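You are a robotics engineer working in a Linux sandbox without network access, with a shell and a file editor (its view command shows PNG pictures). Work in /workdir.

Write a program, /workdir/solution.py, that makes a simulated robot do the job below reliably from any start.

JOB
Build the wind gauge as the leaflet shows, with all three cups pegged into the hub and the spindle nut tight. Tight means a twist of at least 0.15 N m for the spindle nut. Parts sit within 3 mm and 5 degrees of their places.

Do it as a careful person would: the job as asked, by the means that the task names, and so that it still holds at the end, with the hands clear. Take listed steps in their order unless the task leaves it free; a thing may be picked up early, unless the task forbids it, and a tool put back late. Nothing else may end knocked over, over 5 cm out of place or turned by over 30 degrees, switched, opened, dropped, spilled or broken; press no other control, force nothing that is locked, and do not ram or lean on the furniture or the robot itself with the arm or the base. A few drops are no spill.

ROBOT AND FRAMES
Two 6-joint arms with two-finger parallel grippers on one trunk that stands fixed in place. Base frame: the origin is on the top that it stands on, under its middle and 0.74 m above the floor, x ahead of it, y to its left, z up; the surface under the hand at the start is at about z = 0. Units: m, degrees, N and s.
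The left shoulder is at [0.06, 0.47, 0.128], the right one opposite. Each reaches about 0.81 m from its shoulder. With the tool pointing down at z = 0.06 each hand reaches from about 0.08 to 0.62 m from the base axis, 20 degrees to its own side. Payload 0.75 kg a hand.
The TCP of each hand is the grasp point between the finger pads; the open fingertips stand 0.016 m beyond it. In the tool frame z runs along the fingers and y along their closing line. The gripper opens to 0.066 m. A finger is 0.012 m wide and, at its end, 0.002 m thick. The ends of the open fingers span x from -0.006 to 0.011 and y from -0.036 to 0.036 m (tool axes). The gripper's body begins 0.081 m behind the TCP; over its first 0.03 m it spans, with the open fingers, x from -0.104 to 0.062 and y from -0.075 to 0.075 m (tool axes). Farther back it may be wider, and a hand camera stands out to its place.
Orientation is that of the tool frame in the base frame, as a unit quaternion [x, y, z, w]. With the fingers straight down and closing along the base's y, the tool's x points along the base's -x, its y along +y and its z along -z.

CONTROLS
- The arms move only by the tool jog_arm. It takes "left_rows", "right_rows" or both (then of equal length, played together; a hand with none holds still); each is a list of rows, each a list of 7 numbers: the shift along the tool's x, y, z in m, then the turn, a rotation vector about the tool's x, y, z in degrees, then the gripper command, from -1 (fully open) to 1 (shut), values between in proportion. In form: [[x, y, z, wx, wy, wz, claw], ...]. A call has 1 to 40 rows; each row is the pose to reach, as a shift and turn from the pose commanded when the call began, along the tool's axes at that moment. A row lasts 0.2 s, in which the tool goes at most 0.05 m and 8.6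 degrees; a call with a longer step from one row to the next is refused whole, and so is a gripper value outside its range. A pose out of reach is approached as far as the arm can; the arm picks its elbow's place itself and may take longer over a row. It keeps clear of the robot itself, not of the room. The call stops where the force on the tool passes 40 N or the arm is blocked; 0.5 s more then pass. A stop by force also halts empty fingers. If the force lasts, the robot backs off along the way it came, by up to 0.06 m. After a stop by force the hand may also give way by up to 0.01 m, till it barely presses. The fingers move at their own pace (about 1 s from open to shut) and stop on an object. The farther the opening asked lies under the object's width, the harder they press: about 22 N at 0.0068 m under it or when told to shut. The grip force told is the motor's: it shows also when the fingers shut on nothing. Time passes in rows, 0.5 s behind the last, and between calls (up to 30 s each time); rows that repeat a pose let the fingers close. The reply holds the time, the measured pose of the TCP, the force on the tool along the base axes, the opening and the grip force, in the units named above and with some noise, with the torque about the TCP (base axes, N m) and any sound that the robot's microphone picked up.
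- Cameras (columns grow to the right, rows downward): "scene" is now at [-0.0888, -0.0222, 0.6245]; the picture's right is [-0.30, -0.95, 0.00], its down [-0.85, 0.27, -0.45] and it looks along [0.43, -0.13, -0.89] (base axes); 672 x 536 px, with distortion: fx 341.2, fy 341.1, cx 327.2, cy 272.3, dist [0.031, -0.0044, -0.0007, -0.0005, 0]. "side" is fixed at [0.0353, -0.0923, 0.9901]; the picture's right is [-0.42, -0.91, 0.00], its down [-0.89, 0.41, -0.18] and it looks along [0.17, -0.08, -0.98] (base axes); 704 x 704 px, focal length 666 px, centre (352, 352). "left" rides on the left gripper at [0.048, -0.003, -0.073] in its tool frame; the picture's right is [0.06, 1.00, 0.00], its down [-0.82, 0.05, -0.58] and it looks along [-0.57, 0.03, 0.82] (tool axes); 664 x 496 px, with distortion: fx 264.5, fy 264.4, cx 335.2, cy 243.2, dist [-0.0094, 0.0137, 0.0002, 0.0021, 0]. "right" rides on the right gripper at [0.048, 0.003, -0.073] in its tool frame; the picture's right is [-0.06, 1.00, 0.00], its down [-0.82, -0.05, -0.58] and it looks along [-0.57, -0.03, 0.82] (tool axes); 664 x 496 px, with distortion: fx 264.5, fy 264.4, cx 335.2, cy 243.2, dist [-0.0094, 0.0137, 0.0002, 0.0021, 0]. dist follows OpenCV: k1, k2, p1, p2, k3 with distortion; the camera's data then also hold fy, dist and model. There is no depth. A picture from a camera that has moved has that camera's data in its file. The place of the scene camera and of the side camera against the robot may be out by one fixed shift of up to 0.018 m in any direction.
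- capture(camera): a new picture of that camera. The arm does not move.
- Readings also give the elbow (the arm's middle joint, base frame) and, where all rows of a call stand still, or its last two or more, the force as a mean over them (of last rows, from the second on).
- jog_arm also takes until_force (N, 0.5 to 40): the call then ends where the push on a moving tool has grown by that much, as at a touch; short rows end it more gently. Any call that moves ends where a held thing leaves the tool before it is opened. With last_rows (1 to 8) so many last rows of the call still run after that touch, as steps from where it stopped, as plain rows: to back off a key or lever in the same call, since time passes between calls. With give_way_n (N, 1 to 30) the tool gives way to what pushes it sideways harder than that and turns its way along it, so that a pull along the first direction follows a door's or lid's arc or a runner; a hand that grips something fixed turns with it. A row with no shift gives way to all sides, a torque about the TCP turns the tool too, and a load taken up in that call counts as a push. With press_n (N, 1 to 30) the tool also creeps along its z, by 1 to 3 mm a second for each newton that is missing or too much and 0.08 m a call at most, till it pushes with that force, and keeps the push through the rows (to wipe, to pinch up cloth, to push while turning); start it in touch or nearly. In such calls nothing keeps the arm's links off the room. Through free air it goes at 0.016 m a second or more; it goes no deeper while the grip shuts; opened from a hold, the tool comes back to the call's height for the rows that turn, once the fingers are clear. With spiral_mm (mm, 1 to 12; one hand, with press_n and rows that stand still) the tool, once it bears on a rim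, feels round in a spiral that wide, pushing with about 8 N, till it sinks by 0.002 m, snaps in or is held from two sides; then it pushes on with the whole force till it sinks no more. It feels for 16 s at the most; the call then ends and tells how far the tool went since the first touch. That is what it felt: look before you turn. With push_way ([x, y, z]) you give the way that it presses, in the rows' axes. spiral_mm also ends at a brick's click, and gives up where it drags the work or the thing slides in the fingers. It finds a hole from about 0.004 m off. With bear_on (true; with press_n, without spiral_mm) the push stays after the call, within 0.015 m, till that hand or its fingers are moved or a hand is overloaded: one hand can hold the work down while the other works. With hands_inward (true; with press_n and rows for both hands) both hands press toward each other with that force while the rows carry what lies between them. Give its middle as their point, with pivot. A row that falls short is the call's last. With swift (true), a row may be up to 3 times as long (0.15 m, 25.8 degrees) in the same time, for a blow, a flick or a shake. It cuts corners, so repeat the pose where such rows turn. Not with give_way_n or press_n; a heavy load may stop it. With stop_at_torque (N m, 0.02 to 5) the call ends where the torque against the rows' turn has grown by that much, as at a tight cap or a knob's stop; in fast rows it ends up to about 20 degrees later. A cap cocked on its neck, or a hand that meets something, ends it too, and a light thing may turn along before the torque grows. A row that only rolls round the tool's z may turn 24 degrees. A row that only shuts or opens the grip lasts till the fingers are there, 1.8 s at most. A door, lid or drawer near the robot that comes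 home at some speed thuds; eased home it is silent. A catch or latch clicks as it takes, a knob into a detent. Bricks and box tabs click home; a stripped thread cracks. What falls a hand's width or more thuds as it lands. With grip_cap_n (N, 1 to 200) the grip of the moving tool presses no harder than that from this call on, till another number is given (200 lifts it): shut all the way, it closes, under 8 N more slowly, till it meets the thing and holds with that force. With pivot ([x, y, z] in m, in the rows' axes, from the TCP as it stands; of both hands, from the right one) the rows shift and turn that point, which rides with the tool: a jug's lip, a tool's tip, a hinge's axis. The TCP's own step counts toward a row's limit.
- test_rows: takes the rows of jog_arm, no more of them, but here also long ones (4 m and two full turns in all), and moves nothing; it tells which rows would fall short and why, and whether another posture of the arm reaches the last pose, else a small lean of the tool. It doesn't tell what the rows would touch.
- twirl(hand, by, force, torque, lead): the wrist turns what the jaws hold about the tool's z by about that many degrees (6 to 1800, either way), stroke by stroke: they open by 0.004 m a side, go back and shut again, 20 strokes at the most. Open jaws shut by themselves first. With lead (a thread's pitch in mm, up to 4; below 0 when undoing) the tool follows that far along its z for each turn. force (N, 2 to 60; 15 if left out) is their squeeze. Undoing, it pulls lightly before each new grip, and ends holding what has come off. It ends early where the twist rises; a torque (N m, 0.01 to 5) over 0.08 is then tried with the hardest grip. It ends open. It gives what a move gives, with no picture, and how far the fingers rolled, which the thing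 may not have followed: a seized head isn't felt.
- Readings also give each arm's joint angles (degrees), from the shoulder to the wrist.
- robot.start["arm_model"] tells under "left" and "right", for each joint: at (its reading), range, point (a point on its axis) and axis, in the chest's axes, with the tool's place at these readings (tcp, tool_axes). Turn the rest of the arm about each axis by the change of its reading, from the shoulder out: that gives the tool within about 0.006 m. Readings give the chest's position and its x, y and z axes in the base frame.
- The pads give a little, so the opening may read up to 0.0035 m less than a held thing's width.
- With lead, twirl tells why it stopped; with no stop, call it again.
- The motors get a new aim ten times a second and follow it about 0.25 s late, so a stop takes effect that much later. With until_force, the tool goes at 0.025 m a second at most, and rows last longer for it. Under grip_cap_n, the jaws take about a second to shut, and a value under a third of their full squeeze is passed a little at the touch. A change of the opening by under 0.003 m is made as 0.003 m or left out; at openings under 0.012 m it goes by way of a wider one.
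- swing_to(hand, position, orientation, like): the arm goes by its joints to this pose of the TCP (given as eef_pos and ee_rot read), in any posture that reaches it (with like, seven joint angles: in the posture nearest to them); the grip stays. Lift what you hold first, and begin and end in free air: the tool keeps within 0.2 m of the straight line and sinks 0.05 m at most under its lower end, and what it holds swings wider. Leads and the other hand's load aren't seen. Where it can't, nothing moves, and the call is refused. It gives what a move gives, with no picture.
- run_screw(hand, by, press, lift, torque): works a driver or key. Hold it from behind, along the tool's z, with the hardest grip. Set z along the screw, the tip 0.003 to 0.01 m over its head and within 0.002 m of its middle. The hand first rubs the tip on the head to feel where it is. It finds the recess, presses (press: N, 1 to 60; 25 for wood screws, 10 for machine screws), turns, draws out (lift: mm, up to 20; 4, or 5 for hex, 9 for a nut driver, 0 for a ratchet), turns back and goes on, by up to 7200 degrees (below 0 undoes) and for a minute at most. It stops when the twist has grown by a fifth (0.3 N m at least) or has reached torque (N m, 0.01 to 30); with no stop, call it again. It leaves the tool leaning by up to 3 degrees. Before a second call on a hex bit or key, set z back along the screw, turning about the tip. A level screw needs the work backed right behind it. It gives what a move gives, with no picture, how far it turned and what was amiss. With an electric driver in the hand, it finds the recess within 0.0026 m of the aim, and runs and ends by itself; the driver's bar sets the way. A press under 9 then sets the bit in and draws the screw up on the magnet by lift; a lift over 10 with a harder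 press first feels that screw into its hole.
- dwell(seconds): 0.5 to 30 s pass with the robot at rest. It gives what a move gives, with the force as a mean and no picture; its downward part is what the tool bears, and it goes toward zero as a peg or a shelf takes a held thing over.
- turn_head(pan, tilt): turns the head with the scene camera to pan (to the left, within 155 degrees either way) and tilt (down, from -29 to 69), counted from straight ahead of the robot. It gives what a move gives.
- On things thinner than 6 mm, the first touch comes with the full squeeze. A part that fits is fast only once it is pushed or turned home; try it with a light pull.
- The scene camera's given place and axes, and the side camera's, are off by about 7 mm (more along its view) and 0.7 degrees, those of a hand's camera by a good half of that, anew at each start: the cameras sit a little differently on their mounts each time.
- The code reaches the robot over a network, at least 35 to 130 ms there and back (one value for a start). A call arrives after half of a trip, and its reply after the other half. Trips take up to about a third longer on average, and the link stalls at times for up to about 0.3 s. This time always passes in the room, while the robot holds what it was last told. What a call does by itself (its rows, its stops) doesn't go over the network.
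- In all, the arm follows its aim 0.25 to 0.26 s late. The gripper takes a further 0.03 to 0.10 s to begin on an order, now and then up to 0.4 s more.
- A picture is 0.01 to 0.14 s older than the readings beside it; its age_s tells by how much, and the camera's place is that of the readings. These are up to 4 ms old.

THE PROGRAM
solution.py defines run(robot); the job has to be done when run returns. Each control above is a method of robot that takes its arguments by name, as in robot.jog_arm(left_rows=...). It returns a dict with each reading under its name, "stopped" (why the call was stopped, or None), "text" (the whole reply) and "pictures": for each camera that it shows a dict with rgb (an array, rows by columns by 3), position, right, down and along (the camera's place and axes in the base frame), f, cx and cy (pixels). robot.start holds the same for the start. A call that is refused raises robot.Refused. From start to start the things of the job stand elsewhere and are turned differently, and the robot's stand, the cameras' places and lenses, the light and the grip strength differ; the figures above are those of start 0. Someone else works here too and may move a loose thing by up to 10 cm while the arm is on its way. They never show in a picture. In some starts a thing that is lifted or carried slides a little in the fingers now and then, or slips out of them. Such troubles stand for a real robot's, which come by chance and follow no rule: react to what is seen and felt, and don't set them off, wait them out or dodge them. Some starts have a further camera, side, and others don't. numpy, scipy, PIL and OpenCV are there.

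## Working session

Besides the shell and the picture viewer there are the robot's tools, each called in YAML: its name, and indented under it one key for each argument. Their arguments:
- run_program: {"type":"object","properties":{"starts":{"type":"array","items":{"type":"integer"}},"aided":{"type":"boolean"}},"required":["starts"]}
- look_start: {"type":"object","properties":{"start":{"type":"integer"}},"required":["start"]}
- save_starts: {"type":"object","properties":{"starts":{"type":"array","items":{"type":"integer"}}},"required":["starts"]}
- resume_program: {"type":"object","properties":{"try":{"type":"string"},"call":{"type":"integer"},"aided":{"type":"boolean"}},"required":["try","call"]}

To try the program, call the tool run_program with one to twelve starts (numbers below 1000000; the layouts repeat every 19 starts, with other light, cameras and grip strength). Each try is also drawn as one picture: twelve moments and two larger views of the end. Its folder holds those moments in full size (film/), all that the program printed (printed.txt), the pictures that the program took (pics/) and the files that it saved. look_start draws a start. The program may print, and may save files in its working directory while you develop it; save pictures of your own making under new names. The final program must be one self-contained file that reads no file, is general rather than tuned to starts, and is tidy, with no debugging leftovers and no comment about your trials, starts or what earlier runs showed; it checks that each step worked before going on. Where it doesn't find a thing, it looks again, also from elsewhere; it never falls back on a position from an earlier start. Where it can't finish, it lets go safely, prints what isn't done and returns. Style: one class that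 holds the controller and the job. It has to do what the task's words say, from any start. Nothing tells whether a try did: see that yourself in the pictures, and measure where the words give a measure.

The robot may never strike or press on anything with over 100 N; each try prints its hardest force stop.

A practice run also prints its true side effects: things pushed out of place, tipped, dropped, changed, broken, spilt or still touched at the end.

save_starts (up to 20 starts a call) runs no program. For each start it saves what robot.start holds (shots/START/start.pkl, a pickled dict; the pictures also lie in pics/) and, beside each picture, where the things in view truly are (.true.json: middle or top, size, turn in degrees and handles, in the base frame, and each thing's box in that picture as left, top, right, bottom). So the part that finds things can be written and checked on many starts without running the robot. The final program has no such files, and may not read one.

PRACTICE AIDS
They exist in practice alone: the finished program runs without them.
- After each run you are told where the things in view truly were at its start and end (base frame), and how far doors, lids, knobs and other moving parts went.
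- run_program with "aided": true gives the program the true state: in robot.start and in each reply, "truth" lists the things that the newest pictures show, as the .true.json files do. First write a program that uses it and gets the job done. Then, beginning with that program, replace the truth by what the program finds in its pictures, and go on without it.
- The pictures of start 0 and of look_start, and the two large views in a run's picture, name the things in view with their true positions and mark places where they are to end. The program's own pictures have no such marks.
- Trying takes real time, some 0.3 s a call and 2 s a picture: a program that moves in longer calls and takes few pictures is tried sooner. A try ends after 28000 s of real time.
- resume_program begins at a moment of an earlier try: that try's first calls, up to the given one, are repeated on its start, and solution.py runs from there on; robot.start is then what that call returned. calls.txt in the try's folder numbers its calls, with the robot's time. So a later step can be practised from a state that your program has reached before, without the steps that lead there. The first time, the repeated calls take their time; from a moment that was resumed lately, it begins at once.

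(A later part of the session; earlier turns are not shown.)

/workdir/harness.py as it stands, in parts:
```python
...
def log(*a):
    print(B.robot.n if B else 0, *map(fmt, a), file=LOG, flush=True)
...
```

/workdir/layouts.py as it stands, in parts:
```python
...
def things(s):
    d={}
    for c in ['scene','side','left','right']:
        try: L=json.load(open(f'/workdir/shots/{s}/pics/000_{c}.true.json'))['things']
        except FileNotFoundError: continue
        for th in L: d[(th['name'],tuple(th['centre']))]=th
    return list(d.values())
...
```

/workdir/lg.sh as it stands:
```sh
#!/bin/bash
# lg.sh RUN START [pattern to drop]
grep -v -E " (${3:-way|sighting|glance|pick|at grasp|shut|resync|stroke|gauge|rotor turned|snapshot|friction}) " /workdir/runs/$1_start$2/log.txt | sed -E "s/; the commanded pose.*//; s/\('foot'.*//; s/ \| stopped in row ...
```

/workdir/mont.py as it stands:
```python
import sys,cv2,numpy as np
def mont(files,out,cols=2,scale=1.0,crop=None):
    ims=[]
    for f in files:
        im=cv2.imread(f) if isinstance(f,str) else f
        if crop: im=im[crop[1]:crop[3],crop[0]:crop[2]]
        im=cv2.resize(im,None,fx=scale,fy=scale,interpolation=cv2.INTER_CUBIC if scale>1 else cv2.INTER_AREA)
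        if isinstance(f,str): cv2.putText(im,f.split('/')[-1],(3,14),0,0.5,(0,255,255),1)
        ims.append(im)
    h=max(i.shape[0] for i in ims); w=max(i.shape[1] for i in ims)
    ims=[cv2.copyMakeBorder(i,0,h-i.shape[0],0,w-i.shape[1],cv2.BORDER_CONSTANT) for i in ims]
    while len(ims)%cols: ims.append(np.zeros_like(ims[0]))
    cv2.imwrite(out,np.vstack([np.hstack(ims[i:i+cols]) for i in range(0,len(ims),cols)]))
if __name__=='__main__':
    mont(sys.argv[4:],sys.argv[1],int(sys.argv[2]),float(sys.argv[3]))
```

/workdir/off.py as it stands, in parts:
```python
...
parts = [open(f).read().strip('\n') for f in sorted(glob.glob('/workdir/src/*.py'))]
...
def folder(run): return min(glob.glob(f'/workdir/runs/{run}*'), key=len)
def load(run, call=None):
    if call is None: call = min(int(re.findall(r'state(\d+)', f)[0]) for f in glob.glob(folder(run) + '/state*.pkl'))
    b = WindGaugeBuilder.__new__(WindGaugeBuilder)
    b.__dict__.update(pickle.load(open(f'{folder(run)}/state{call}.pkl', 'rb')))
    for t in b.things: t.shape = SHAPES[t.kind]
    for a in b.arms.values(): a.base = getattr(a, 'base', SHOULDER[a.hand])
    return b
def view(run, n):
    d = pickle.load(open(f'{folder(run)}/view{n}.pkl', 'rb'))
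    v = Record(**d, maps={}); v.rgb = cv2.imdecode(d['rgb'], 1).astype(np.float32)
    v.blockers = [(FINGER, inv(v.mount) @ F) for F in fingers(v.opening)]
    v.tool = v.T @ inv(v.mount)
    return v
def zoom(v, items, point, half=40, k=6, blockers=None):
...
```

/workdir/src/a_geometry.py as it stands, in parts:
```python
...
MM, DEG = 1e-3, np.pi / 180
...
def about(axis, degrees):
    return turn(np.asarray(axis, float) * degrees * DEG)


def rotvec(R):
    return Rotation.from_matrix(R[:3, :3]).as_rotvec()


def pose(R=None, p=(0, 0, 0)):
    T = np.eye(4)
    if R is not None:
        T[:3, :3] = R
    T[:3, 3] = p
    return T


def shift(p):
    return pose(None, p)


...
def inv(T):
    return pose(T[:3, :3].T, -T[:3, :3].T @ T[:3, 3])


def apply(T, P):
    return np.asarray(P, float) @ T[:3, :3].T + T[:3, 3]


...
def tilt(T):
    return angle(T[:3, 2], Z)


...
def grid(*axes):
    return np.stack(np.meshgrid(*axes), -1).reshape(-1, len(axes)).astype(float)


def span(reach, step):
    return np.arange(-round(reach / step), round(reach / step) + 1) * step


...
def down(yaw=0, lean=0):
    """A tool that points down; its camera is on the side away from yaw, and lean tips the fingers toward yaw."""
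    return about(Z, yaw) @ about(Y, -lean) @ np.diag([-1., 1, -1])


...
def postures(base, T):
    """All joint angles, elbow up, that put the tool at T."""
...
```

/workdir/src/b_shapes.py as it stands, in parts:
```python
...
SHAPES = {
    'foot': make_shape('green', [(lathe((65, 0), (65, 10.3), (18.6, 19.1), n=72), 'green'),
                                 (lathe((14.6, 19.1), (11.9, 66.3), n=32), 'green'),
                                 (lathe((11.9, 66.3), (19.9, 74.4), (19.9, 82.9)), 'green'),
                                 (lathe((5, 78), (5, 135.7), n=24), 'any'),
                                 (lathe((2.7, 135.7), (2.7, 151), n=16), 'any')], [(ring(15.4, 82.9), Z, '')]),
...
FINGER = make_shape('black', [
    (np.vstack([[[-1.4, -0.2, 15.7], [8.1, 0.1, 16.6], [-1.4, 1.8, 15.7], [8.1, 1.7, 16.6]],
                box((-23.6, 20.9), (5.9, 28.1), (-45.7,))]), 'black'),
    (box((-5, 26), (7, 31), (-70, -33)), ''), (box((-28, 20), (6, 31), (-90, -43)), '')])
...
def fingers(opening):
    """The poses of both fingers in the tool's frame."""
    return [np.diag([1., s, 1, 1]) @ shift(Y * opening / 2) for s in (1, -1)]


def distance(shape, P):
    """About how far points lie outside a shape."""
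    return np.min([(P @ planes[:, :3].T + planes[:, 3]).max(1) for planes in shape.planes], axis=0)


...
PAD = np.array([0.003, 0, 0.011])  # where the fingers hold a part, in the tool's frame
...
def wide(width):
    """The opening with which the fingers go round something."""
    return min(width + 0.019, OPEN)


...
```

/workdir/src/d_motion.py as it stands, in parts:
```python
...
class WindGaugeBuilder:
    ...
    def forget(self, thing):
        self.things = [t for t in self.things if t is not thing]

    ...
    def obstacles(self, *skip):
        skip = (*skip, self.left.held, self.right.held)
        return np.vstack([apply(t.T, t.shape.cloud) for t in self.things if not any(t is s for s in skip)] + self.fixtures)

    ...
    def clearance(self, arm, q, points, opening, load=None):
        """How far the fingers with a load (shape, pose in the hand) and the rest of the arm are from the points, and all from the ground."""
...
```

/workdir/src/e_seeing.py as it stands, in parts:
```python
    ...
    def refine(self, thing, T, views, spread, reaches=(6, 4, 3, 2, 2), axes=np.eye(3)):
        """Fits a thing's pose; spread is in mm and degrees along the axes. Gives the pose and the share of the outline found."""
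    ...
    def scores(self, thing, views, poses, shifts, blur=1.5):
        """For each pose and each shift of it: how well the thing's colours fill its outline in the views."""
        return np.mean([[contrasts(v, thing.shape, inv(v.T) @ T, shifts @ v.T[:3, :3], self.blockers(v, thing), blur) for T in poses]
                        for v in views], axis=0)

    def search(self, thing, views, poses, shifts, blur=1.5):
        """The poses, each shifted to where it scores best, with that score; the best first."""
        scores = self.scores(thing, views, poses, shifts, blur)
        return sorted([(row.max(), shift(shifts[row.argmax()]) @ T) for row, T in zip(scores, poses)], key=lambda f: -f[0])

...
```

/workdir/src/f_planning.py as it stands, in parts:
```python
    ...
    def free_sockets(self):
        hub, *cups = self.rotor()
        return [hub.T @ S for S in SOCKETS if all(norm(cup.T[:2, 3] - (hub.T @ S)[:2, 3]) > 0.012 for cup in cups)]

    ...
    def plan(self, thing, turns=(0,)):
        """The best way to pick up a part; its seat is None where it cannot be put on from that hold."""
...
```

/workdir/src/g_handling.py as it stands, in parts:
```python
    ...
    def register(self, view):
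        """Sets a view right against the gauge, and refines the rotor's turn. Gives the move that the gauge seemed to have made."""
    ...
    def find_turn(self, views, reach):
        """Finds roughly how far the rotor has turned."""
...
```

```bash
cd /workdir && ls runs/038_start71365 | grep -E "^o0(071|411|423|5[5-9])" ; python3 mont.py v/a.jpg 2 0.6 runs/038_start71365/o0071_inspect0.jpg runs/038_start71365/o0071_inspect1.jpg runs/038_start71365/o0411_inspect0.jpg runs/038_start71365/o0411_inspect1.jpg; W=170 ./lg.sh 038 71365 | tail -n +120 | head -60
```

```text
o0071_inspect0.jpg
o0071_inspect1.jpg
o0411_inspect0.jpg
o0411_inspect1.jpg
o0423_load0.jpg
o0553_load0.jpg
o0556_gauge0.jpg
o0556_load0.jpg
o0577_confirm0.jpg
o0577_confirm1.jpg
o0577_gauge0.jpg
o0584_confirm0.jpg
o0584_confirm1.jpg
o0584_gauge0.jpg
o0595_inspect0.jpg
o0595_inspect1.jpg
676 inspect cup at [302.5 -57.6  45.1] tilt 4 share 0.28 [0.24 0.23 0.23 0.15 0.28 0.17 0.19 0.20 0.09 0.14] 0.24 0.34
716 SETBACK the cup is not to be seen
723 cup seen 0.74 0.54
723 cup seen 0.90 0.63
723 confirm cup at [278.3 -10.1 115.7] tilt 3 share 0.11 [0.06 0.05] [-2.8 -0.5 -1.  -1.6 -3.1 -1.1]
732 inspect cup at [329.9 -35.3  45.3] tilt 2 share 0.43 [0.31 0.43 0.26 0.23 0.23 0.16 0.20 0.26 0.09 0.05] 0.24 0.34
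744 inspect cup at [279.5 -42.7  36.5] tilt 89 share 0.27 [0.11 0.25 0.18 0.14 0.27 0.25 0.23 0.18 0.12 0.04] 0.22 0.45
787 SETBACK the cup is not to be seen
794 cup seen 0.78 0.57
794 cup seen 0.72 0.44
794 confirm cup at [279.  -10.5 119.2] tilt 1 share 0.08 [0.06 0.05] [-2.6  1.7 -0.6  0.3  0.4 -0.7]
804 inspect cup at [326.9 -42.1  46.2] tilt 4 share 0.70 [0.28 0.70 0.15 0.17 0.18 0.18 0.21 0.20 0.05 0.05] 0.20 0.44
816 FORCE jog_arm right [4.20 4.20 17.40]
828 cup seen 0.74 0.47
828 cup seen 0.81 0.52
828 SETBACK no hand can get at the cup
835 cup seen 0.77 0.53
835 cup seen 0.62 0.46
835 confirm cup at [268.7 -59.2 125.4] tilt 0 share 0.04 [0.03 0.01] [ 2.4  2.2  6.   0.5  0.  -0. ]
844 inspect cup at [285.5 109.7  10.7] tilt 89 share 0.80 [0.80 0.80 0.45 0.80 0.80 0.34 0.34 0.36 0.54 0.31] 0.58 0.77
844 plan cup left 2.10 inf [-57.2   2.7 113.8  -1.5  49.9   3.5] [ 0.1 -1.  -0. ]
858 load cup at [284.6 110.7  40.8] tilt 89 share 0.86 [-0.1  0.3  0.1  0.2 -0.2  0.1]
861 load cup at [286.9 357.2  72.6] tilt 89 share 0.87 [ 0.   0.   0.3  0.1 -0.  -0.1]
864 opened [ 0.1 -0.2  0.9]
865 left [-1.6 -1.3  1.   0.  -0.   0.2]
872 inspect cup at [288.4 359.4   6.7] tilt 89 share 0.93 [0.93 0.94 0.53 0.54 0.55 0.55 0.31 0.40 0.45 0.49] 0.70 0.76
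872 SETBACK the cup had to be put down for a better hold
880 cup seen 0.77 0.51
880 cup seen 0.80 0.52
905 cup seen 0.88 0.58
905 cup seen 0.83 0.55
905 plan cup left 5.77 6.63 [-31.6 -12.1 131.3  11.4  62.3 -98.2] [-0.4 -0.9 -0. ]
916 load cup at [285.9 359.7  39.2] tilt 90 share 0.90 [ 0.1  0.3  0.2  0.2  0.1 -0.3]
921 load cup at [339.4  32.9 175.2] tilt 0 share 0.88 [-0.   0.3  0.1 -0.2 -0.  -0.1]
928 over [331.5  -7.7 140.2]
935 lowered cup 1.00
936 opened [-0.9  0.1 -0. ]
937 left [-0.2  0.3 -0.5  0.1  0.1 -0.1]
946 cup seen 0.87 0.59
946 cup seen 0.81 0.59
946 confirm cup at [356.1   5.9 118.5] tilt 4 share 0.88 [0.65 0.65] [-0.  -1.2  1.8 -4.  -0.8 -0.4]
946 plan cap right 0.00 0.58 [ 52.5 -20.  136.3  -0.   63.7 -96.4] [ 0.  0. -1.]
960 load cap at [ 198.4 -297.1   45.1] tilt 0 share 0.95 [-0.   0.1  0.1 -0.3  0.2  0. ]
966 load cap at [302.6 -25.7 176.4] tilt 0 share 0.91 [-0.   0.   0.1 -0.1  0.  -0. ]
977 over [327.2 -51.1 173.1]
987 lowered cap -0.39
988 opened [-0.3 -1.5  0. ]
990 left [-1.  -0.3 -0.   0.   0.1  0.1]
996 cup seen 0.76 0.56
996 cup seen 0.50 0.36
996 cup seen 0.53 0.39
996 confirm cap at [330.4 -54.5 131.2] tilt 0 share 0.95 [0.44 0.44] [-0.3 -0.  -0.2  0.  -0.1  0. ]
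996 plan nut right 1.18 1.21 [ 60.5  -4.3 123.7   8.9  54.  129.2] [-0.   0.2 -1. ]
1012 load nut at [ 191.3 -166.4   33.5] tilt 20 share 0.48 [ -5.7   0.    0.4  -0.  -20.2   0. ]
1016 load nut at [294.8 -75.2 178.1] tilt 0 share 0.62 [-0.4  0.  -0.3  0.  -0.1 -0. ]
1025 over [325.7 -56.3 175.5]
1029 lowered nut -0.66
1030 opened [-1.3  0.9  1.2]
1031 left [-1.1 -0.  -2.9 -0.1  0.3  0.1]
1038 cup seen 0.72 0.54
```

View /workdir/v/a.jpg

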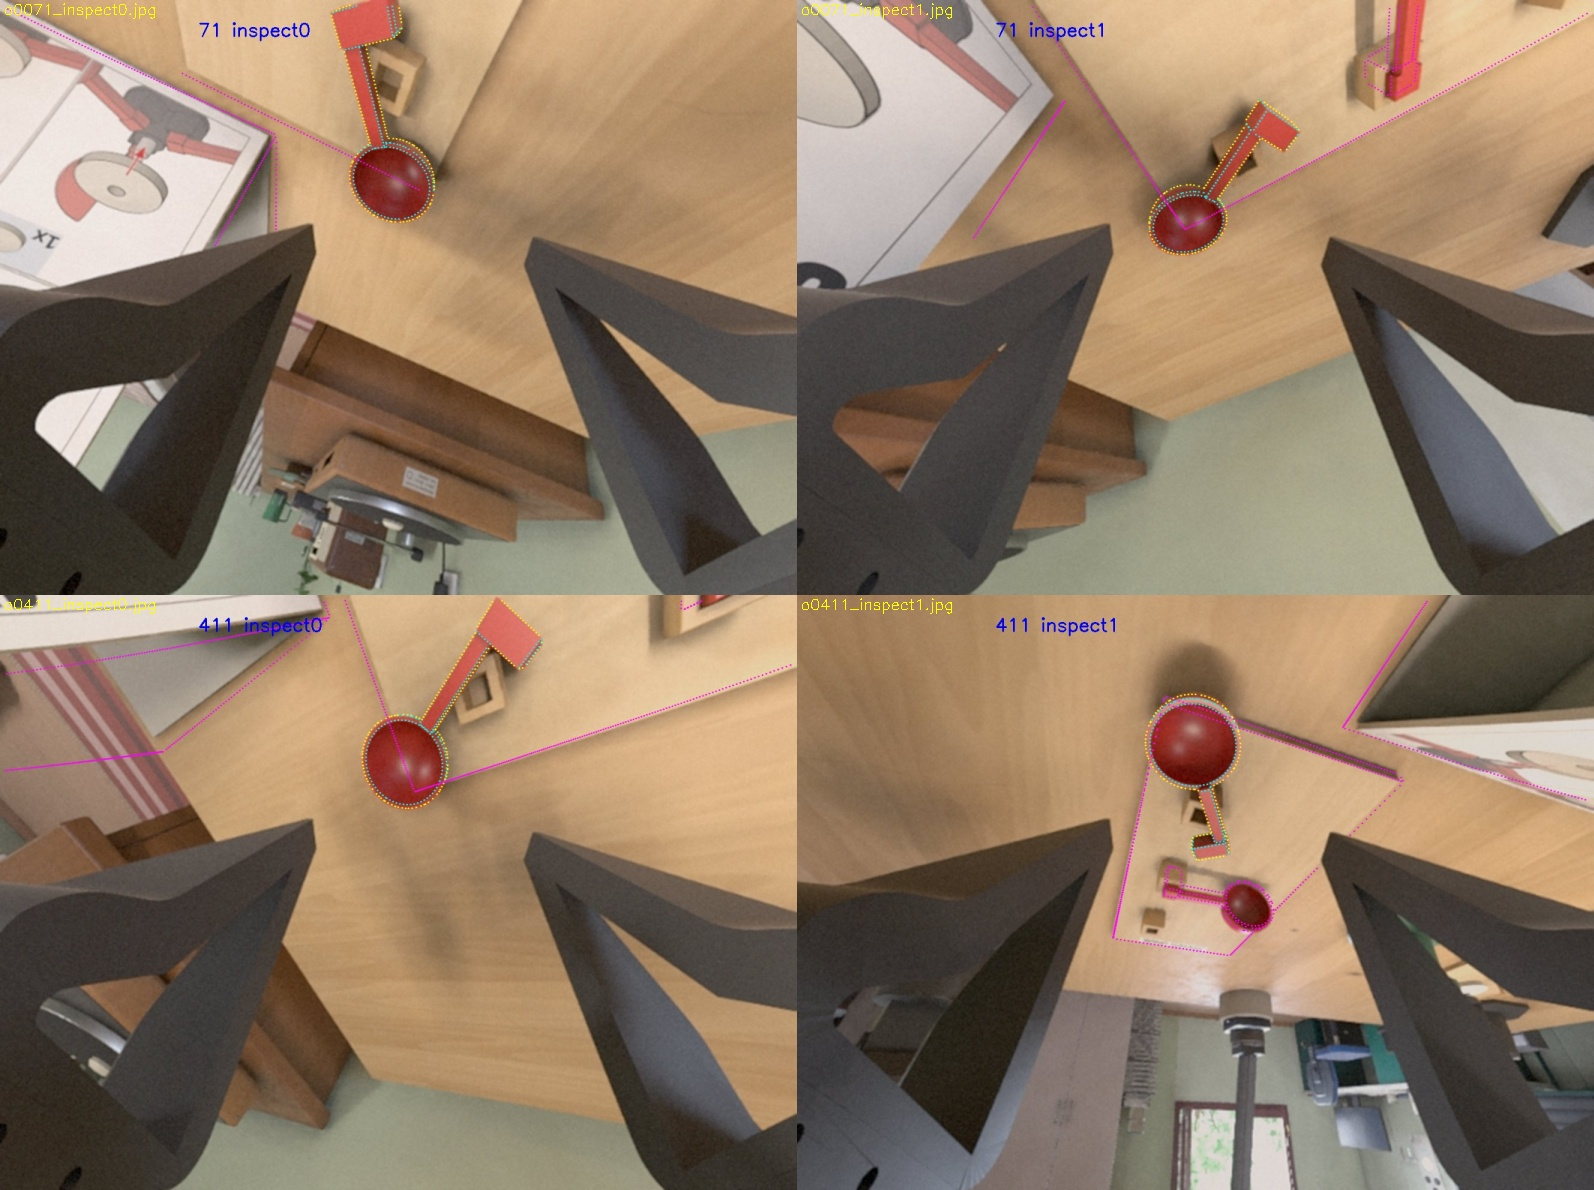

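```bash
cd /workdir && cat > t61.py <<'E'
from off import *
b = load('038_start71365', 220)
thing = [t for t in b.parts('cup', False) if tilt(t.T) > 45][0]
points = b.obstacles(thing)
print(apply(thing.T, [0.025,0,0.0209]) / MM, b.fixtures[1][:, 2].max())
for x in (15, 25, 33, 38):
  for shallow in (0, 1.5, 2.5):
    best = []
    for face, yaw, lean in grid([0, -90, 90], [0, 180], np.arange(-56, 60, 10)):
        R = about(X, face) @ about(Y, lean) @ down(yaw)
        G = pose(R, np.array([x * MM, 0, 0.0209]) - R @ (PAD + shallow * MM * Z))
        own = min(distance(FINGER, apply(inv(G @ F), SHAPES['cup'].cloud)).min() for F in fingers(7.2 * MM + 4 * MM))
        T = thing.T @ G
        if T[2, 2] > -0.55 or own < 0.5 * MM: continue
        arm = b.left
        for q in postures(arm.base, T):
            best.append((round(b.clearance(arm, q, points, wide(0.0072))[0] / MM, 1), lean, yaw))
    print(x, shallow, len(best), sorted(best)[::-1][:3])
E
python3 t61.py
```

```text
[435.8 219.2  30.6] 0.029
15 0 21 [(np.float64(4.7), np.float64(-6.0), np.float64(0.0)), (np.float64(4.4), np.float64(4.0), np.float64(0.0)), (np.float64(4.3), np.float64(4.0), np.float64(180.0))]
15 1.5 21 [(np.float64(5.3), np.float64(-6.0), np.float64(0.0)), (np.float64(4.9), np.float64(4.0), np.float64(0.0)), (np.float64(4.6), np.float64(4.0), np.float64(180.0))]
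15 2.5 22 [(np.float64(5.6), np.float64(-6.0), np.float64(0.0)), (np.float64(5.2), np.float64(4.0), np.float64(0.0)), (np.float64(4.9), np.float64(-6.0), np.float64(180.0))]
25 0 32 [(np.float64(-0.2), np.float64(-36.0), np.float64(0.0)), (np.float64(-0.2), np.float64(-36.0), np.float64(0.0)), (np.float64(-0.3), np.float64(-26.0), np.float64(0.0))]
25 1.5 32 [(np.float64(0.4), np.float64(-36.0), np.float64(0.0)), (np.float64(0.4), np.float64(-36.0), np.float64(0.0)), (np.float64(0.3), np.float64(-26.0), np.float64(0.0))]
25 2.5 34 [(np.float64(0.8), np.float64(-36.0), np.float64(0.0)), (np.float64(0.8), np.float64(-36.0), np.float64(0.0)), (np.float64(0.7), np.float64(-26.0), np.float64(0.0))]
33 0 35 [(np.float64(0.5), np.float64(54.0), np.float64(180.0)), (np.float64(0.4), np.float64(44.0), np.float64(180.0)), (np.float64(0.4), np.float64(44.0), np.float64(180.0))]
33 1.5 35 [(np.float64(0.4), np.float64(54.0), np.float64(180.0)), (np.float64(0.4), np.float64(44.0), np.float64(180.0)), (np.float64(0.4), np.float64(44.0), np.float64(180.0))]
33 2.5 37 [(np.float64(0.4), np.float64(54.0), np.float64(180.0)), (np.float64(0.3), np.float64(44.0), np.float64(180.0)), (np.float64(0.3), np.float64(44.0), np.float64(180.0))]
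38 0 34 [(np.float64(1.1), np.float64(-36.0), np.float64(0.0)), (np.float64(1.1), np.float64(-36.0), np.float64(0.0)), (np.float64(1.0), np.float64(-26.0), np.float64(0.0))]
38 1.5 36 [(np.float64(0.9), np.float64(-26.0), np.float64(0.0)), (np.float64(0.9), np.float64(-26.0), np.float64(0.0)), (np.float64(0.9), np.float64(-36.0), np.float64(0.0))]
38 2.5 36 [(np.float64(1.3), np.float64(44.0), np.float64(180.0)), (np.float64(1.3), np.float64(44.0), np.float64(180.0)), (np.float64(1.0), np.float64(34.0), np.float64(180.0))]
```

```bash
cd /workdir && python3 mont.py v/a.jpg 2 0.6 runs/038_start71365/o0556_load0.jpg runs/038_start71365/o0556_gauge0.jpg runs/038_start71365/o0577_confirm0.jpg runs/038_start71365/o0577_confirm1.jpg
```

```text
(no output)
```

View /workdir/v/a.jpg

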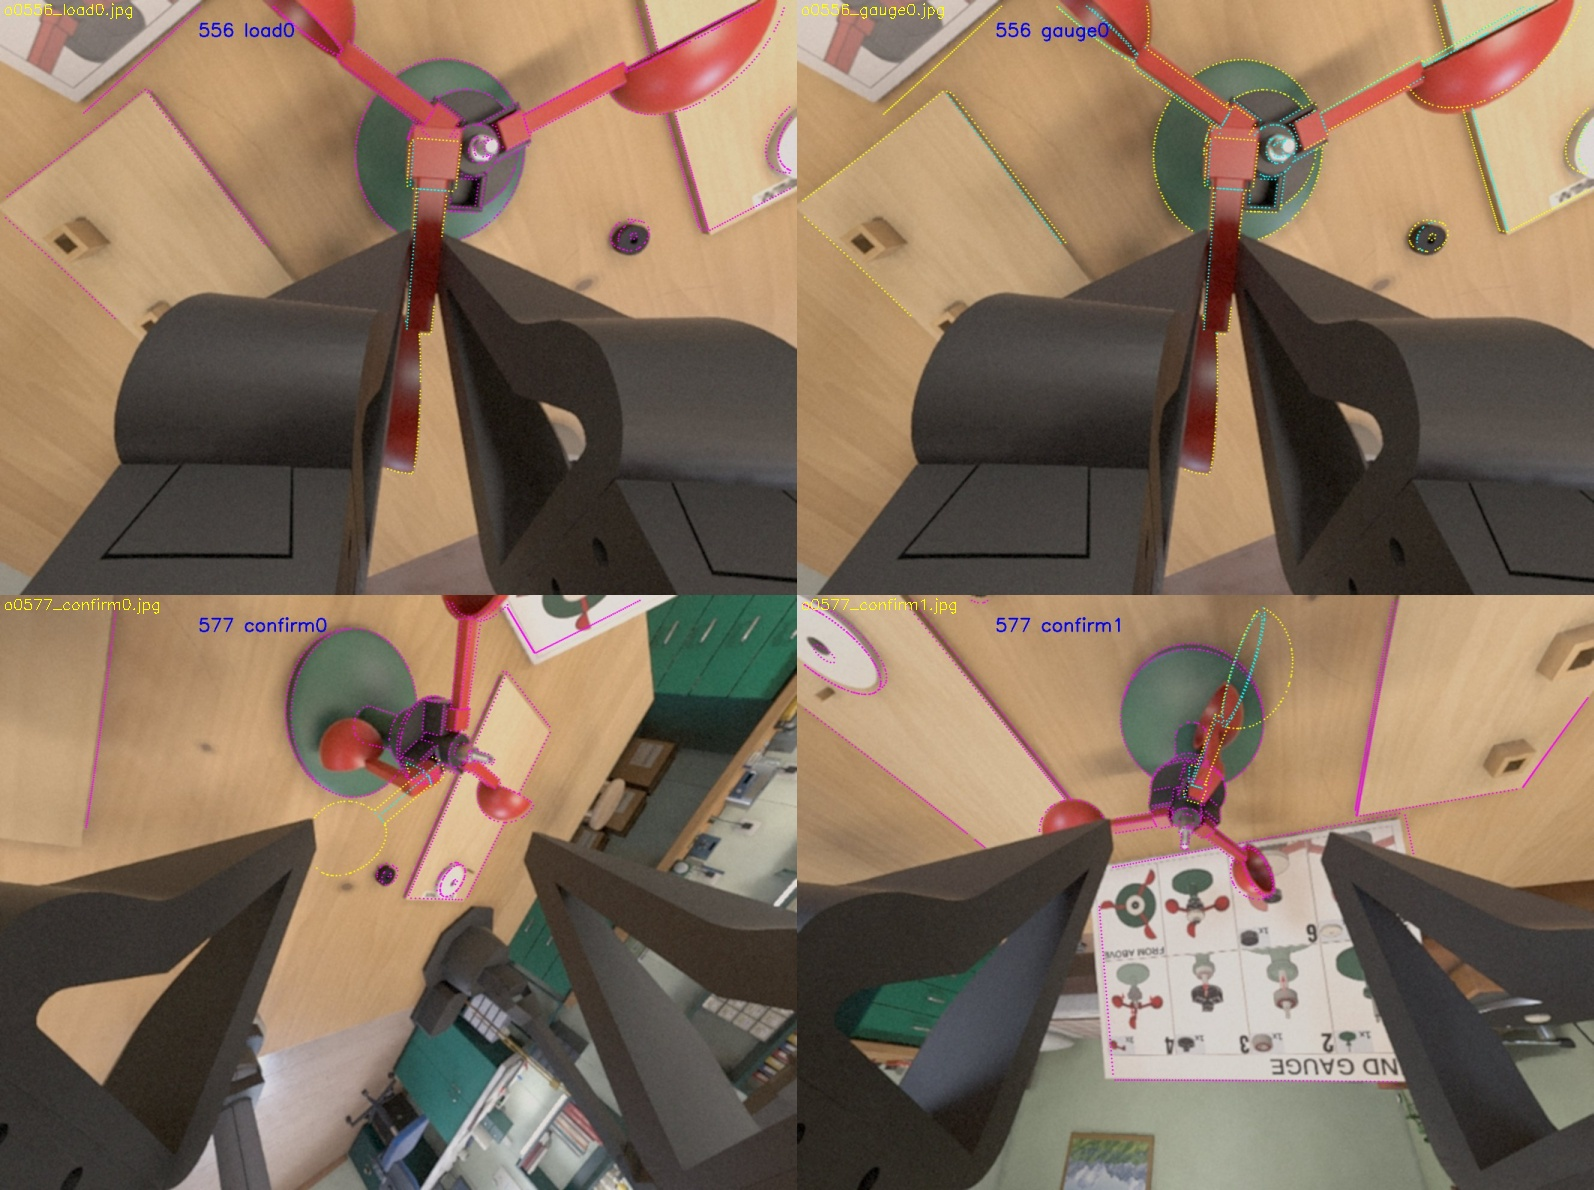

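```bash
cd /workdir && W=170 ./lg.sh 038 917372 | grep -A22 "plan cap" | head -50; echo; W=170 ./lg.sh 038 450535 | grep -B12 -A16 "SETBACK" | head -60
```

```text
385 plan cap right 0.71 1.45 [  64.2   -0.6  118.8  -14.3   64.8 -140.4] [-0.  -0.2 -1. ]
401 load cap at [ 253.9 -220.1   41.5] tilt 13 share 0.94 [-0.2  0.9  0.4 -0.3  0.  -0.1]
406 load cap at [332.2 -90.9 177.9] tilt 0 share 0.95 [ 0.   0.1 -0.1 -0.2 -0.4 -0.1]
415 over [333.5 -56.  173.8]
423 blocked 9.04 5.50
424 TEXT jog_arm the right tool went since the first touch: [-0.0001, 0.0, -0.0042]
424 felt [ 0.3  1.6  4.1  0.5 -0.   0.1]
425 eased [ 0.3  1.6  4.1  0.6 -0.1  0.1] [-0.80 0.40 -1.00]
427 lowered cap 4.15
428 opened [ 0.1  0.1 -0. ]
429 left [-0.7 -0.5 -2.3 -0.3  0.2  0. ]
435 cup seen 0.79 0.54
435 cup seen 0.64 0.46
435 cup seen 0.56 0.40
435 confirm cap at [333.7 -51.2 132.9] tilt 0 share 0.46 [0.55 0.51] [-0.3  0.1  1.5 -0.4 -0.1 -0. ]
435 SETBACK the cap does not sit right
442 cup seen 0.85 0.54
442 cup seen 0.74 0.40
442 cup seen 0.61 0.35
442 confirm cap at [333.6 -51.4 134.2] tilt 2 share 0.46 [0.51 0.44] [-0.1  0.1  2.8 -0.4 -2.3 -0. ]
451 inspect cap at [ 172.6 -318.3   28. ] tilt 87 share 0.22 [0.22 0.26 0.14 0.15 0.10 0.14] 0.14 0.37
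459 inspect cap at [188.6 173.9  21.3] tilt 16 share 0.16 [0.18 0.18 0.12 0.16 0.13 0.13] 0.19 0.11
469 inspect cap at [ 177.9 -321.3   28.1] tilt 91 share 0.29 [0.29 0.27 0.12 0.15 0.13 0.13] 0.30 0.08
--
545 plan cap right 1.04 2.20 [  64.2   35.4   40.7  -13.4  107.3 -120.2] [ 0.2 -0.  -1. ]
558 blocked 5.91 0.46
559 TEXT jog_arm the right tool went since the first touch: [-0.0004, -0.0011, -0.0053]
559 felt [-0.7 -1.4  0.6  1.7 -1.3  1. ]
560 eased [-0.7 -1.4  0.7  1.7 -1.3  1. ] [-1.90 -4.00 -0.10]
561 lowered cap 1.28
562 opened [ 0.1 -0.2 -0.1]
563 left [ 0.9 -0.1  0.1 -0.1 -0.2 -0.3]
569 cup seen 0.83 0.59
569 cup seen 0.56 0.40
569 cup seen 0.65 0.47
569 confirm cap at [334.2 -52.1 130.9] tilt 1 share 0.76 [0.36 0.36] [-0.1 -0.7 -0.5  1.2 -0.3  0. ]
569 plan nut right 1.48 1.49 [-16.4  -3.1 131.8  32.   71.   53.6] [ 0.2  0.  -1. ]
583 load nut at [ 299.7 -391.6   40.5] tilt 43 share 0.65 [-0.6  0.5 -0.   0.1 -0.1 -0. ]
587 load nut at [362.6 -23.4 180.1] tilt 0 share 0.68 [ 0.   0.1  0.1  0.1  0.3 -0. ]
596 over [334.1 -53.3 175.8]
600 lowered nut 1.47
601 opened [-0.1 -0.3  0.4]
602 left [-0.4 -0.1 -1.7  0.1  0.   0. ]
609 cup seen 0.73 0.51
609 cup seen 0.62 0.42
609 cup seen 0.75 0.58
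609 confirm nut at [334.1 -51.4 150.9] tilt 2 share 0.95 [0.71 0.71] [ 0.2  0.3 -0.1 -2.  -0.1 -0. ]

249 left [ 0.7 -2.9  0.   0.  -0.   0. ]
257 confirm cup at [ 288.1 -113.6  118.6] tilt 4 share 0.92 [0.60 0.57] [ 0.1 -2.   2.7 -1.9 -3.9 -0.9]
280 cup seen 0.72 0.46
280 plan cup right 1.45 2.24 [ 79.7  49.5  38.8   3.8  82.5 159.8] [-0.4 -0.9 -0. ]
299 load cup at [155.3 120.6  36.2] tilt 92 share 0.88 [-0.1  0.5 -0.5 -0.7 -0.3  0.2]
304 load cup at [ 277.9 -123.1  174.1] tilt 0 share 0.86 [-0.2  0.   0.6  0.  -0.5 -0.2]
315 over [ 296.9 -123.   140.7]
322 lowered cup -0.20
323 opened [0.2 2.  0.2]
325 left [ 0.4 -1.5  2.6  0.8  0.4  0.3]
333 cup seen 0.72 0.46
333 confirm cup at [ 299.9 -102.6  119.1] tilt 5 share 0.87 [0.67 0.67] [-0.5 -2.6  3.6 -2.6 -4.5 -2.1]
333 SETBACK the cup does not sit right
340 cup seen 0.71 0.48
340 confirm cup at [ 301.3 -100.9  116.4] tilt 3 share 0.87 [0.70 0.66] [ 0.9 -0.4 -0.5 -2.9 -0.9  0. ]
340 plan cup right 5.73 6.31 [ 57.4  40.   56.1  13.2  62.9 -35.3] [-0.4  0.  -0.9]
363 load cup at [341.8  80.   61.9] tilt 1 share 0.93 [ 0.3  0.3 -0.3  0.1  0.4  0.3]
368 load cup at [ 330.6 -234.8  179.5] tilt 1 share 0.94 [-0.   0.1  0.1  0.   0.1 -0.2]
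379 over [ 329.2 -198.5  152.8]
383 blocked 11.38 8.30
384 TEXT jog_arm the right tool went since the first touch: [0.0003, -0.0006, -0.001]
384 felt [-0.3  0.3 -2.6  0.5 -0.6 -0.7]
385 eased [-0.   0.  -2.2  0.4 -0.6 -0.5] [0.20 -1.00 1.10]
385 lowered cup -2.21
386 opened [-0.1  0.  -0.1]
387 left [ 0.3  1.9  0.5  0.  -0.  -0.4]
394 cup seen 0.75 0.52
394 cup seen 0.60 0.41
394 confirm cup at [ 315.  -212.5  117.8] tilt 2 share 0.93 [0.61 0.61] [ 0.8  1.   0.1  2.  -0.6 -0.2]
```

```bash
cd /workdir && cat > st.py <<'E'
import re, glob, sys, collections, numpy as np
rows = collections.defaultdict(list)
for f in sorted(sum([glob.glob(f'runs/{r}_start*/log.txt') for r in sys.argv[1:]], [])):
    L = open(f).read().split('\n')
    for i, l in enumerate(L):
        m = re.match(r'(\d+) lowered (\w+) (\S+)', l)
        if m:
            prev = [x for x in L[max(0, i - 8):i] if ' felt ' in x]
            nxt = next((x for x in L[i:] if f'confirm {m[2]}' in x), '')
            bad = any('SETBACK' in x for x in L[i:i + 16])
            rows[m[2]].append((float(m[3]), bool(prev), bad, f.split('/')[1], m[1]))
for k, r in rows.items():
    a = np.array([x[0] for x in r])
    print(k, len(r), 'felt', sum(x[1] for x in r), 'pct', np.percentile(a, [0, 5, 25, 50, 75, 95, 100]).round(1))
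    print('   odd', [x for x in r if x[2] or abs(x[0]) > 2.5])
E
python3 st.py 031 035 038
```

```text
bearing 38 felt 23 pct [-4.2 -2.6 -1.  -0.3  0.7  7.7 41.5]
   odd [(0.82, False, True, '031_start26', '134'), (0.4, True, True, '031_start35', '137'), (2.64, True, False, '035_start15558', '127'), (-2.96, True, False, '035_start60024', '127'), (0.03, False, True, '038_start106632', '133'), (41.53, True, False, '038_start114990', '126'), (-4.23, True, False, '038_start265195', '166'), (36.61, True, False, '038_start314203', '176'), (-2.54, True, True, '038_start755477', '132')]
hub 37 felt 23 pct [-4.2 -3.  -2.1 -1.5 -0.1  1.4 13.6]
   odd [(13.64, True, False, '031_start25', '277'), (-3.01, True, False, '035_start19298', '198'), (-4.15, True, False, '035_start21858', '169'), (-2.98, True, False, '035_start40653', '168'), (-2.9, True, False, '038_start265195', '211')]
cup 110 felt 34 pct [-5.5 -2.3 -0.7 -0.1  0.6  2.   2.9]
   odd [(-3.18, True, False, '031_start24', '407'), (-4.12, True, False, '031_start30', '360'), (-1.27, True, True, '031_start35', '345'), (-2.58, True, True, '035_start74442', '452'), (2.51, False, False, '035_start76879', '349'), (2.93, True, False, '035_start78069', '428'), (2.91, False, False, '038_start211500', '366'), (-0.2, False, True, '038_start450535', '322'), (-5.53, True, True, '038_start71365', '568')]
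cap 37 felt 21 pct [-4.2 -1.6 -1.  -0.6  1.2  2.5  4.2]
   odd [(2.23, True, True, '031_start27', '395'), (-4.21, True, True, '035_start60024', '424'), (3.77, True, False, '038_start834894', '442'), (4.15, True, True, '038_start917372', '427')]
nut 35 felt 12 pct [-7.2 -3.2 -1.6 -0.8  0.2  1.7  3.1]
   odd [(-4.21, True, False, '031_start30', '448'), (-2.57, True, False, '031_start35', '512'), (3.1, False, False, '035_start70926', '535'), (-7.18, True, False, '038_start265195', '544'), (-2.71, False, False, '038_start834894', '485')]
```

```bash
cd /workdir && ls runs/038_start71365/ | grep -E "view5[6-9]|state" | tr '\n' ' ' && cat > t62.py <<'E'
from off import *
import time
b = load('038_start71365', 515)
for t in b.parts('cup', False): b.forget(t)
for ns in ((573, 577), (580, 584)):
    ns = [n for n in range(ns[0] - 3, ns[1] + 1) if glob.glob(folder('038_start71365') + f'/view{n}.pkl')][-2:]
    views = [view('038_start71365', n) for n in ns]
    b.find_turn(views, 180)
    for v in views: b.register(v)
    thing = Record(kind='cup', shape=SHAPES['cup'], fitted=False)
    E = np.array([6.3, 0, 16.3]) * MM
    t0 = time.time()
    poses = [(a, T @ shift(E) @ pose(about(Y, a)) @ shift(-E)) for T in b.free_sockets() for a in range(0, 120, 10)]
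    sc = b.scores(thing, views, [p for _, p in poses], grid(span(6, 2), span(6, 2), np.arange(-6, 20, 2)) * MM)
    print(ns, [(a, round(s, 2)) for (a, _), s in zip(poses, sc.max(1))], time.time() - t0)
    s, T = b.search(thing, views, [p for _, p in poses], grid(span(6, 2), span(6, 2), np.arange(-6, 20, 2)) * MM)[0]
    for spread in ((1, 1, 2, 3, 3, 5), (4, 4, 4, 8, 8, 10)):
        T2, share = b.refine(thing, T, views, spread, (4, 3, 2, 2))
        D = inv(b.free_sockets()[0]) @ T2
        print(share, D[:3, 3] / MM, rotvec(D) / DEG)
cv2.imwrite('v/a.jpg', np.hstack([zoom(v, [(thing.shape, T2)], apply(T2, thing.shape.middle), 80, 4) for v in views]))
E
python3 t62.py
```

```text
state1038.pkl state1137.pkl state137.pkl state183.pkl state220.pkl state515.pkl state946.pkl state96.pkl state996.pkl view574.pkl view577.pkl view581.pkl view584.pkl view59.pkl view590.pkl view595.pkl    rotor turned -42 1.237535229194847
   gauge 0.78 [0.39, -0.49, -0.22] [-0.23, -0.03, -0.4]
   gauge 0.86 [0.0, 0.1, -0.62] [0.04, -0.06, -0.65]
[574, 577] [(0, np.float64(0.1)), (10, np.float64(0.1)), (20, np.float64(0.08)), (30, np.float64(0.09)), (40, np.float64(0.1)), (50, np.float64(0.11)), (60, np.float64(0.13)), (70, np.float64(0.22)), (80, np.float64(0.34)), (90, np.float64(0.34)), (100, np.float64(0.26)), (110, np.float64(0.22))] 0.12766003608703613
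0.381417839634866 [-14.9  -4.9  16.2] [-0.4 79.7 -0.3]
0.5574377302401192 [-13.2   0.4  17.4] [ 7.5 80.1 -8.9]
   rotor turned 0 1.2604203795622548
   gauge 0.84 [-0.2, -0.0, -0.8] [0.05, -0.15, 0.34]
   gauge 0.68 [-0.48, -0.65, -0.03] [-0.11, 0.03, 0.33]
[581, 584] [(0, np.float64(0.07)), (10, np.float64(0.08)), (20, np.float64(0.09)), (30, np.float64(0.08)), (40, np.float64(0.08)), (50, np.float64(0.08)), (60, np.float64(0.12)), (70, np.float64(0.16)), (80, np.float64(0.37)), (90, np.float64(0.32)), (100, np.float64(0.18)), (110, np.float64(0.19))] 0.11914587020874023
0.4136034939383143 [-15.5  -4.5  15.6] [ 0.3 79.2 -1.2]
0.41543410765787825 [-16.1  -3.2  15.7] [ 0.9 78.6 -2.8]
```

View /workdir/v/a.jpg

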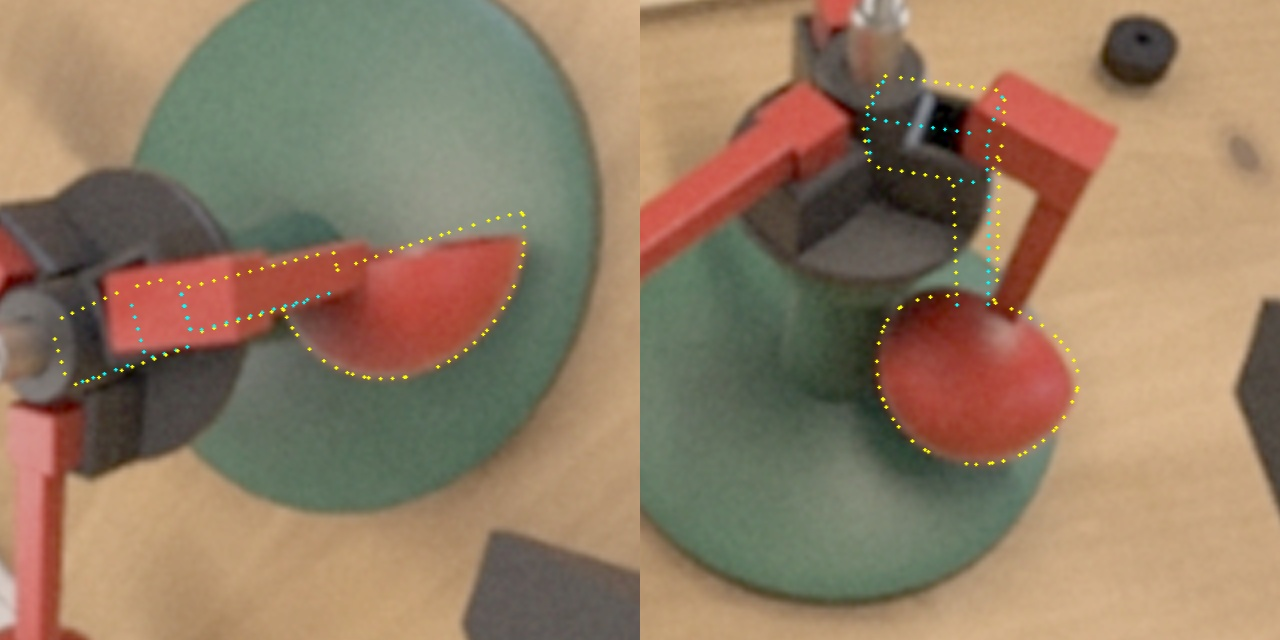

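```bash
cd /workdir && python3 - <<'E'
s = open('t62.py').read()
s = s.replace("poses = [(a, T @ shift(E) @ pose(about(Y, a)) @ shift(-E)) for T in b.free_sockets() for a in range(0, 120, 10)]",
 "poses = [(a, T @ pose(about(Y, a), [0.01, 0, 0.016])) for T in b.free_sockets() for a in range(10, 130, 10)]")
s = s.replace("grid(span(6, 2), span(6, 2), np.arange(-6, 20, 2))", "grid(span(8, 2), span(8, 2), span(10, 2))")
s += '''
VERBOSE = False
thing.T = T2; b.things.append(thing)
t0 = time.time(); p = b.plan(thing, [0]); print(time.time() - t0, p and (p.arm.hand, p.cost, p.total, (thing.T @ p.grasp.T)[:3, 2]))
'''
open('t62.py', 'w').write(s)
E
python3 t62.py | sed 's/np.float64//g'
```

```text
   rotor turned -42 1.237535229194847
   gauge 0.78 [0.39, -0.49, -0.22] [-0.23, -0.03, -0.4]
   gauge 0.86 [0.0, 0.1, -0.62] [0.04, -0.06, -0.65]
[574, 577] [(10, (0.11)), (20, (0.12)), (30, (0.1)), (40, (0.1)), (50, (0.08)), (60, (0.11)), (70, (0.14)), (80, (0.21)), (90, (0.37)), (100, (0.44)), (110, (0.23)), (120, (0.18))] 0.13265037536621094
0.4352064266477816 [ 8.5 -4.  23.7] [ 2.4 98.3 -3.3]
0.8346428766293225 [ 3.2 -1.3 23.6] [ 9.3 92.9 -9.9]
   rotor turned 0 1.2604203795622548
   gauge 0.84 [-0.2, -0.0, -0.8] [0.05, -0.15, 0.34]
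   gauge 0.68 [-0.48, -0.65, -0.03] [-0.11, 0.03, 0.33]
[581, 584] [(10, (0.09)), (20, (0.09)), (30, (0.09)), (40, (0.08)), (50, (0.1)), (60, (0.11)), (70, (0.14)), (80, (0.15)), (90, (0.35)), (100, (0.46)), (110, (0.24)), (120, (0.15))] 0.1401834487915039
0.5226172830234144 [ 9.3 -3.5 23.4] [ 5.1 98.8 -5.7]
0.8095443828185234 [ 3.6 -1.5 23.4] [ 8.5 93.7 -9.5]
0.3515505790710449 ('left', (6.8437632335238066), (inf), array([ 0.7, -0.6, -0.4]))
```

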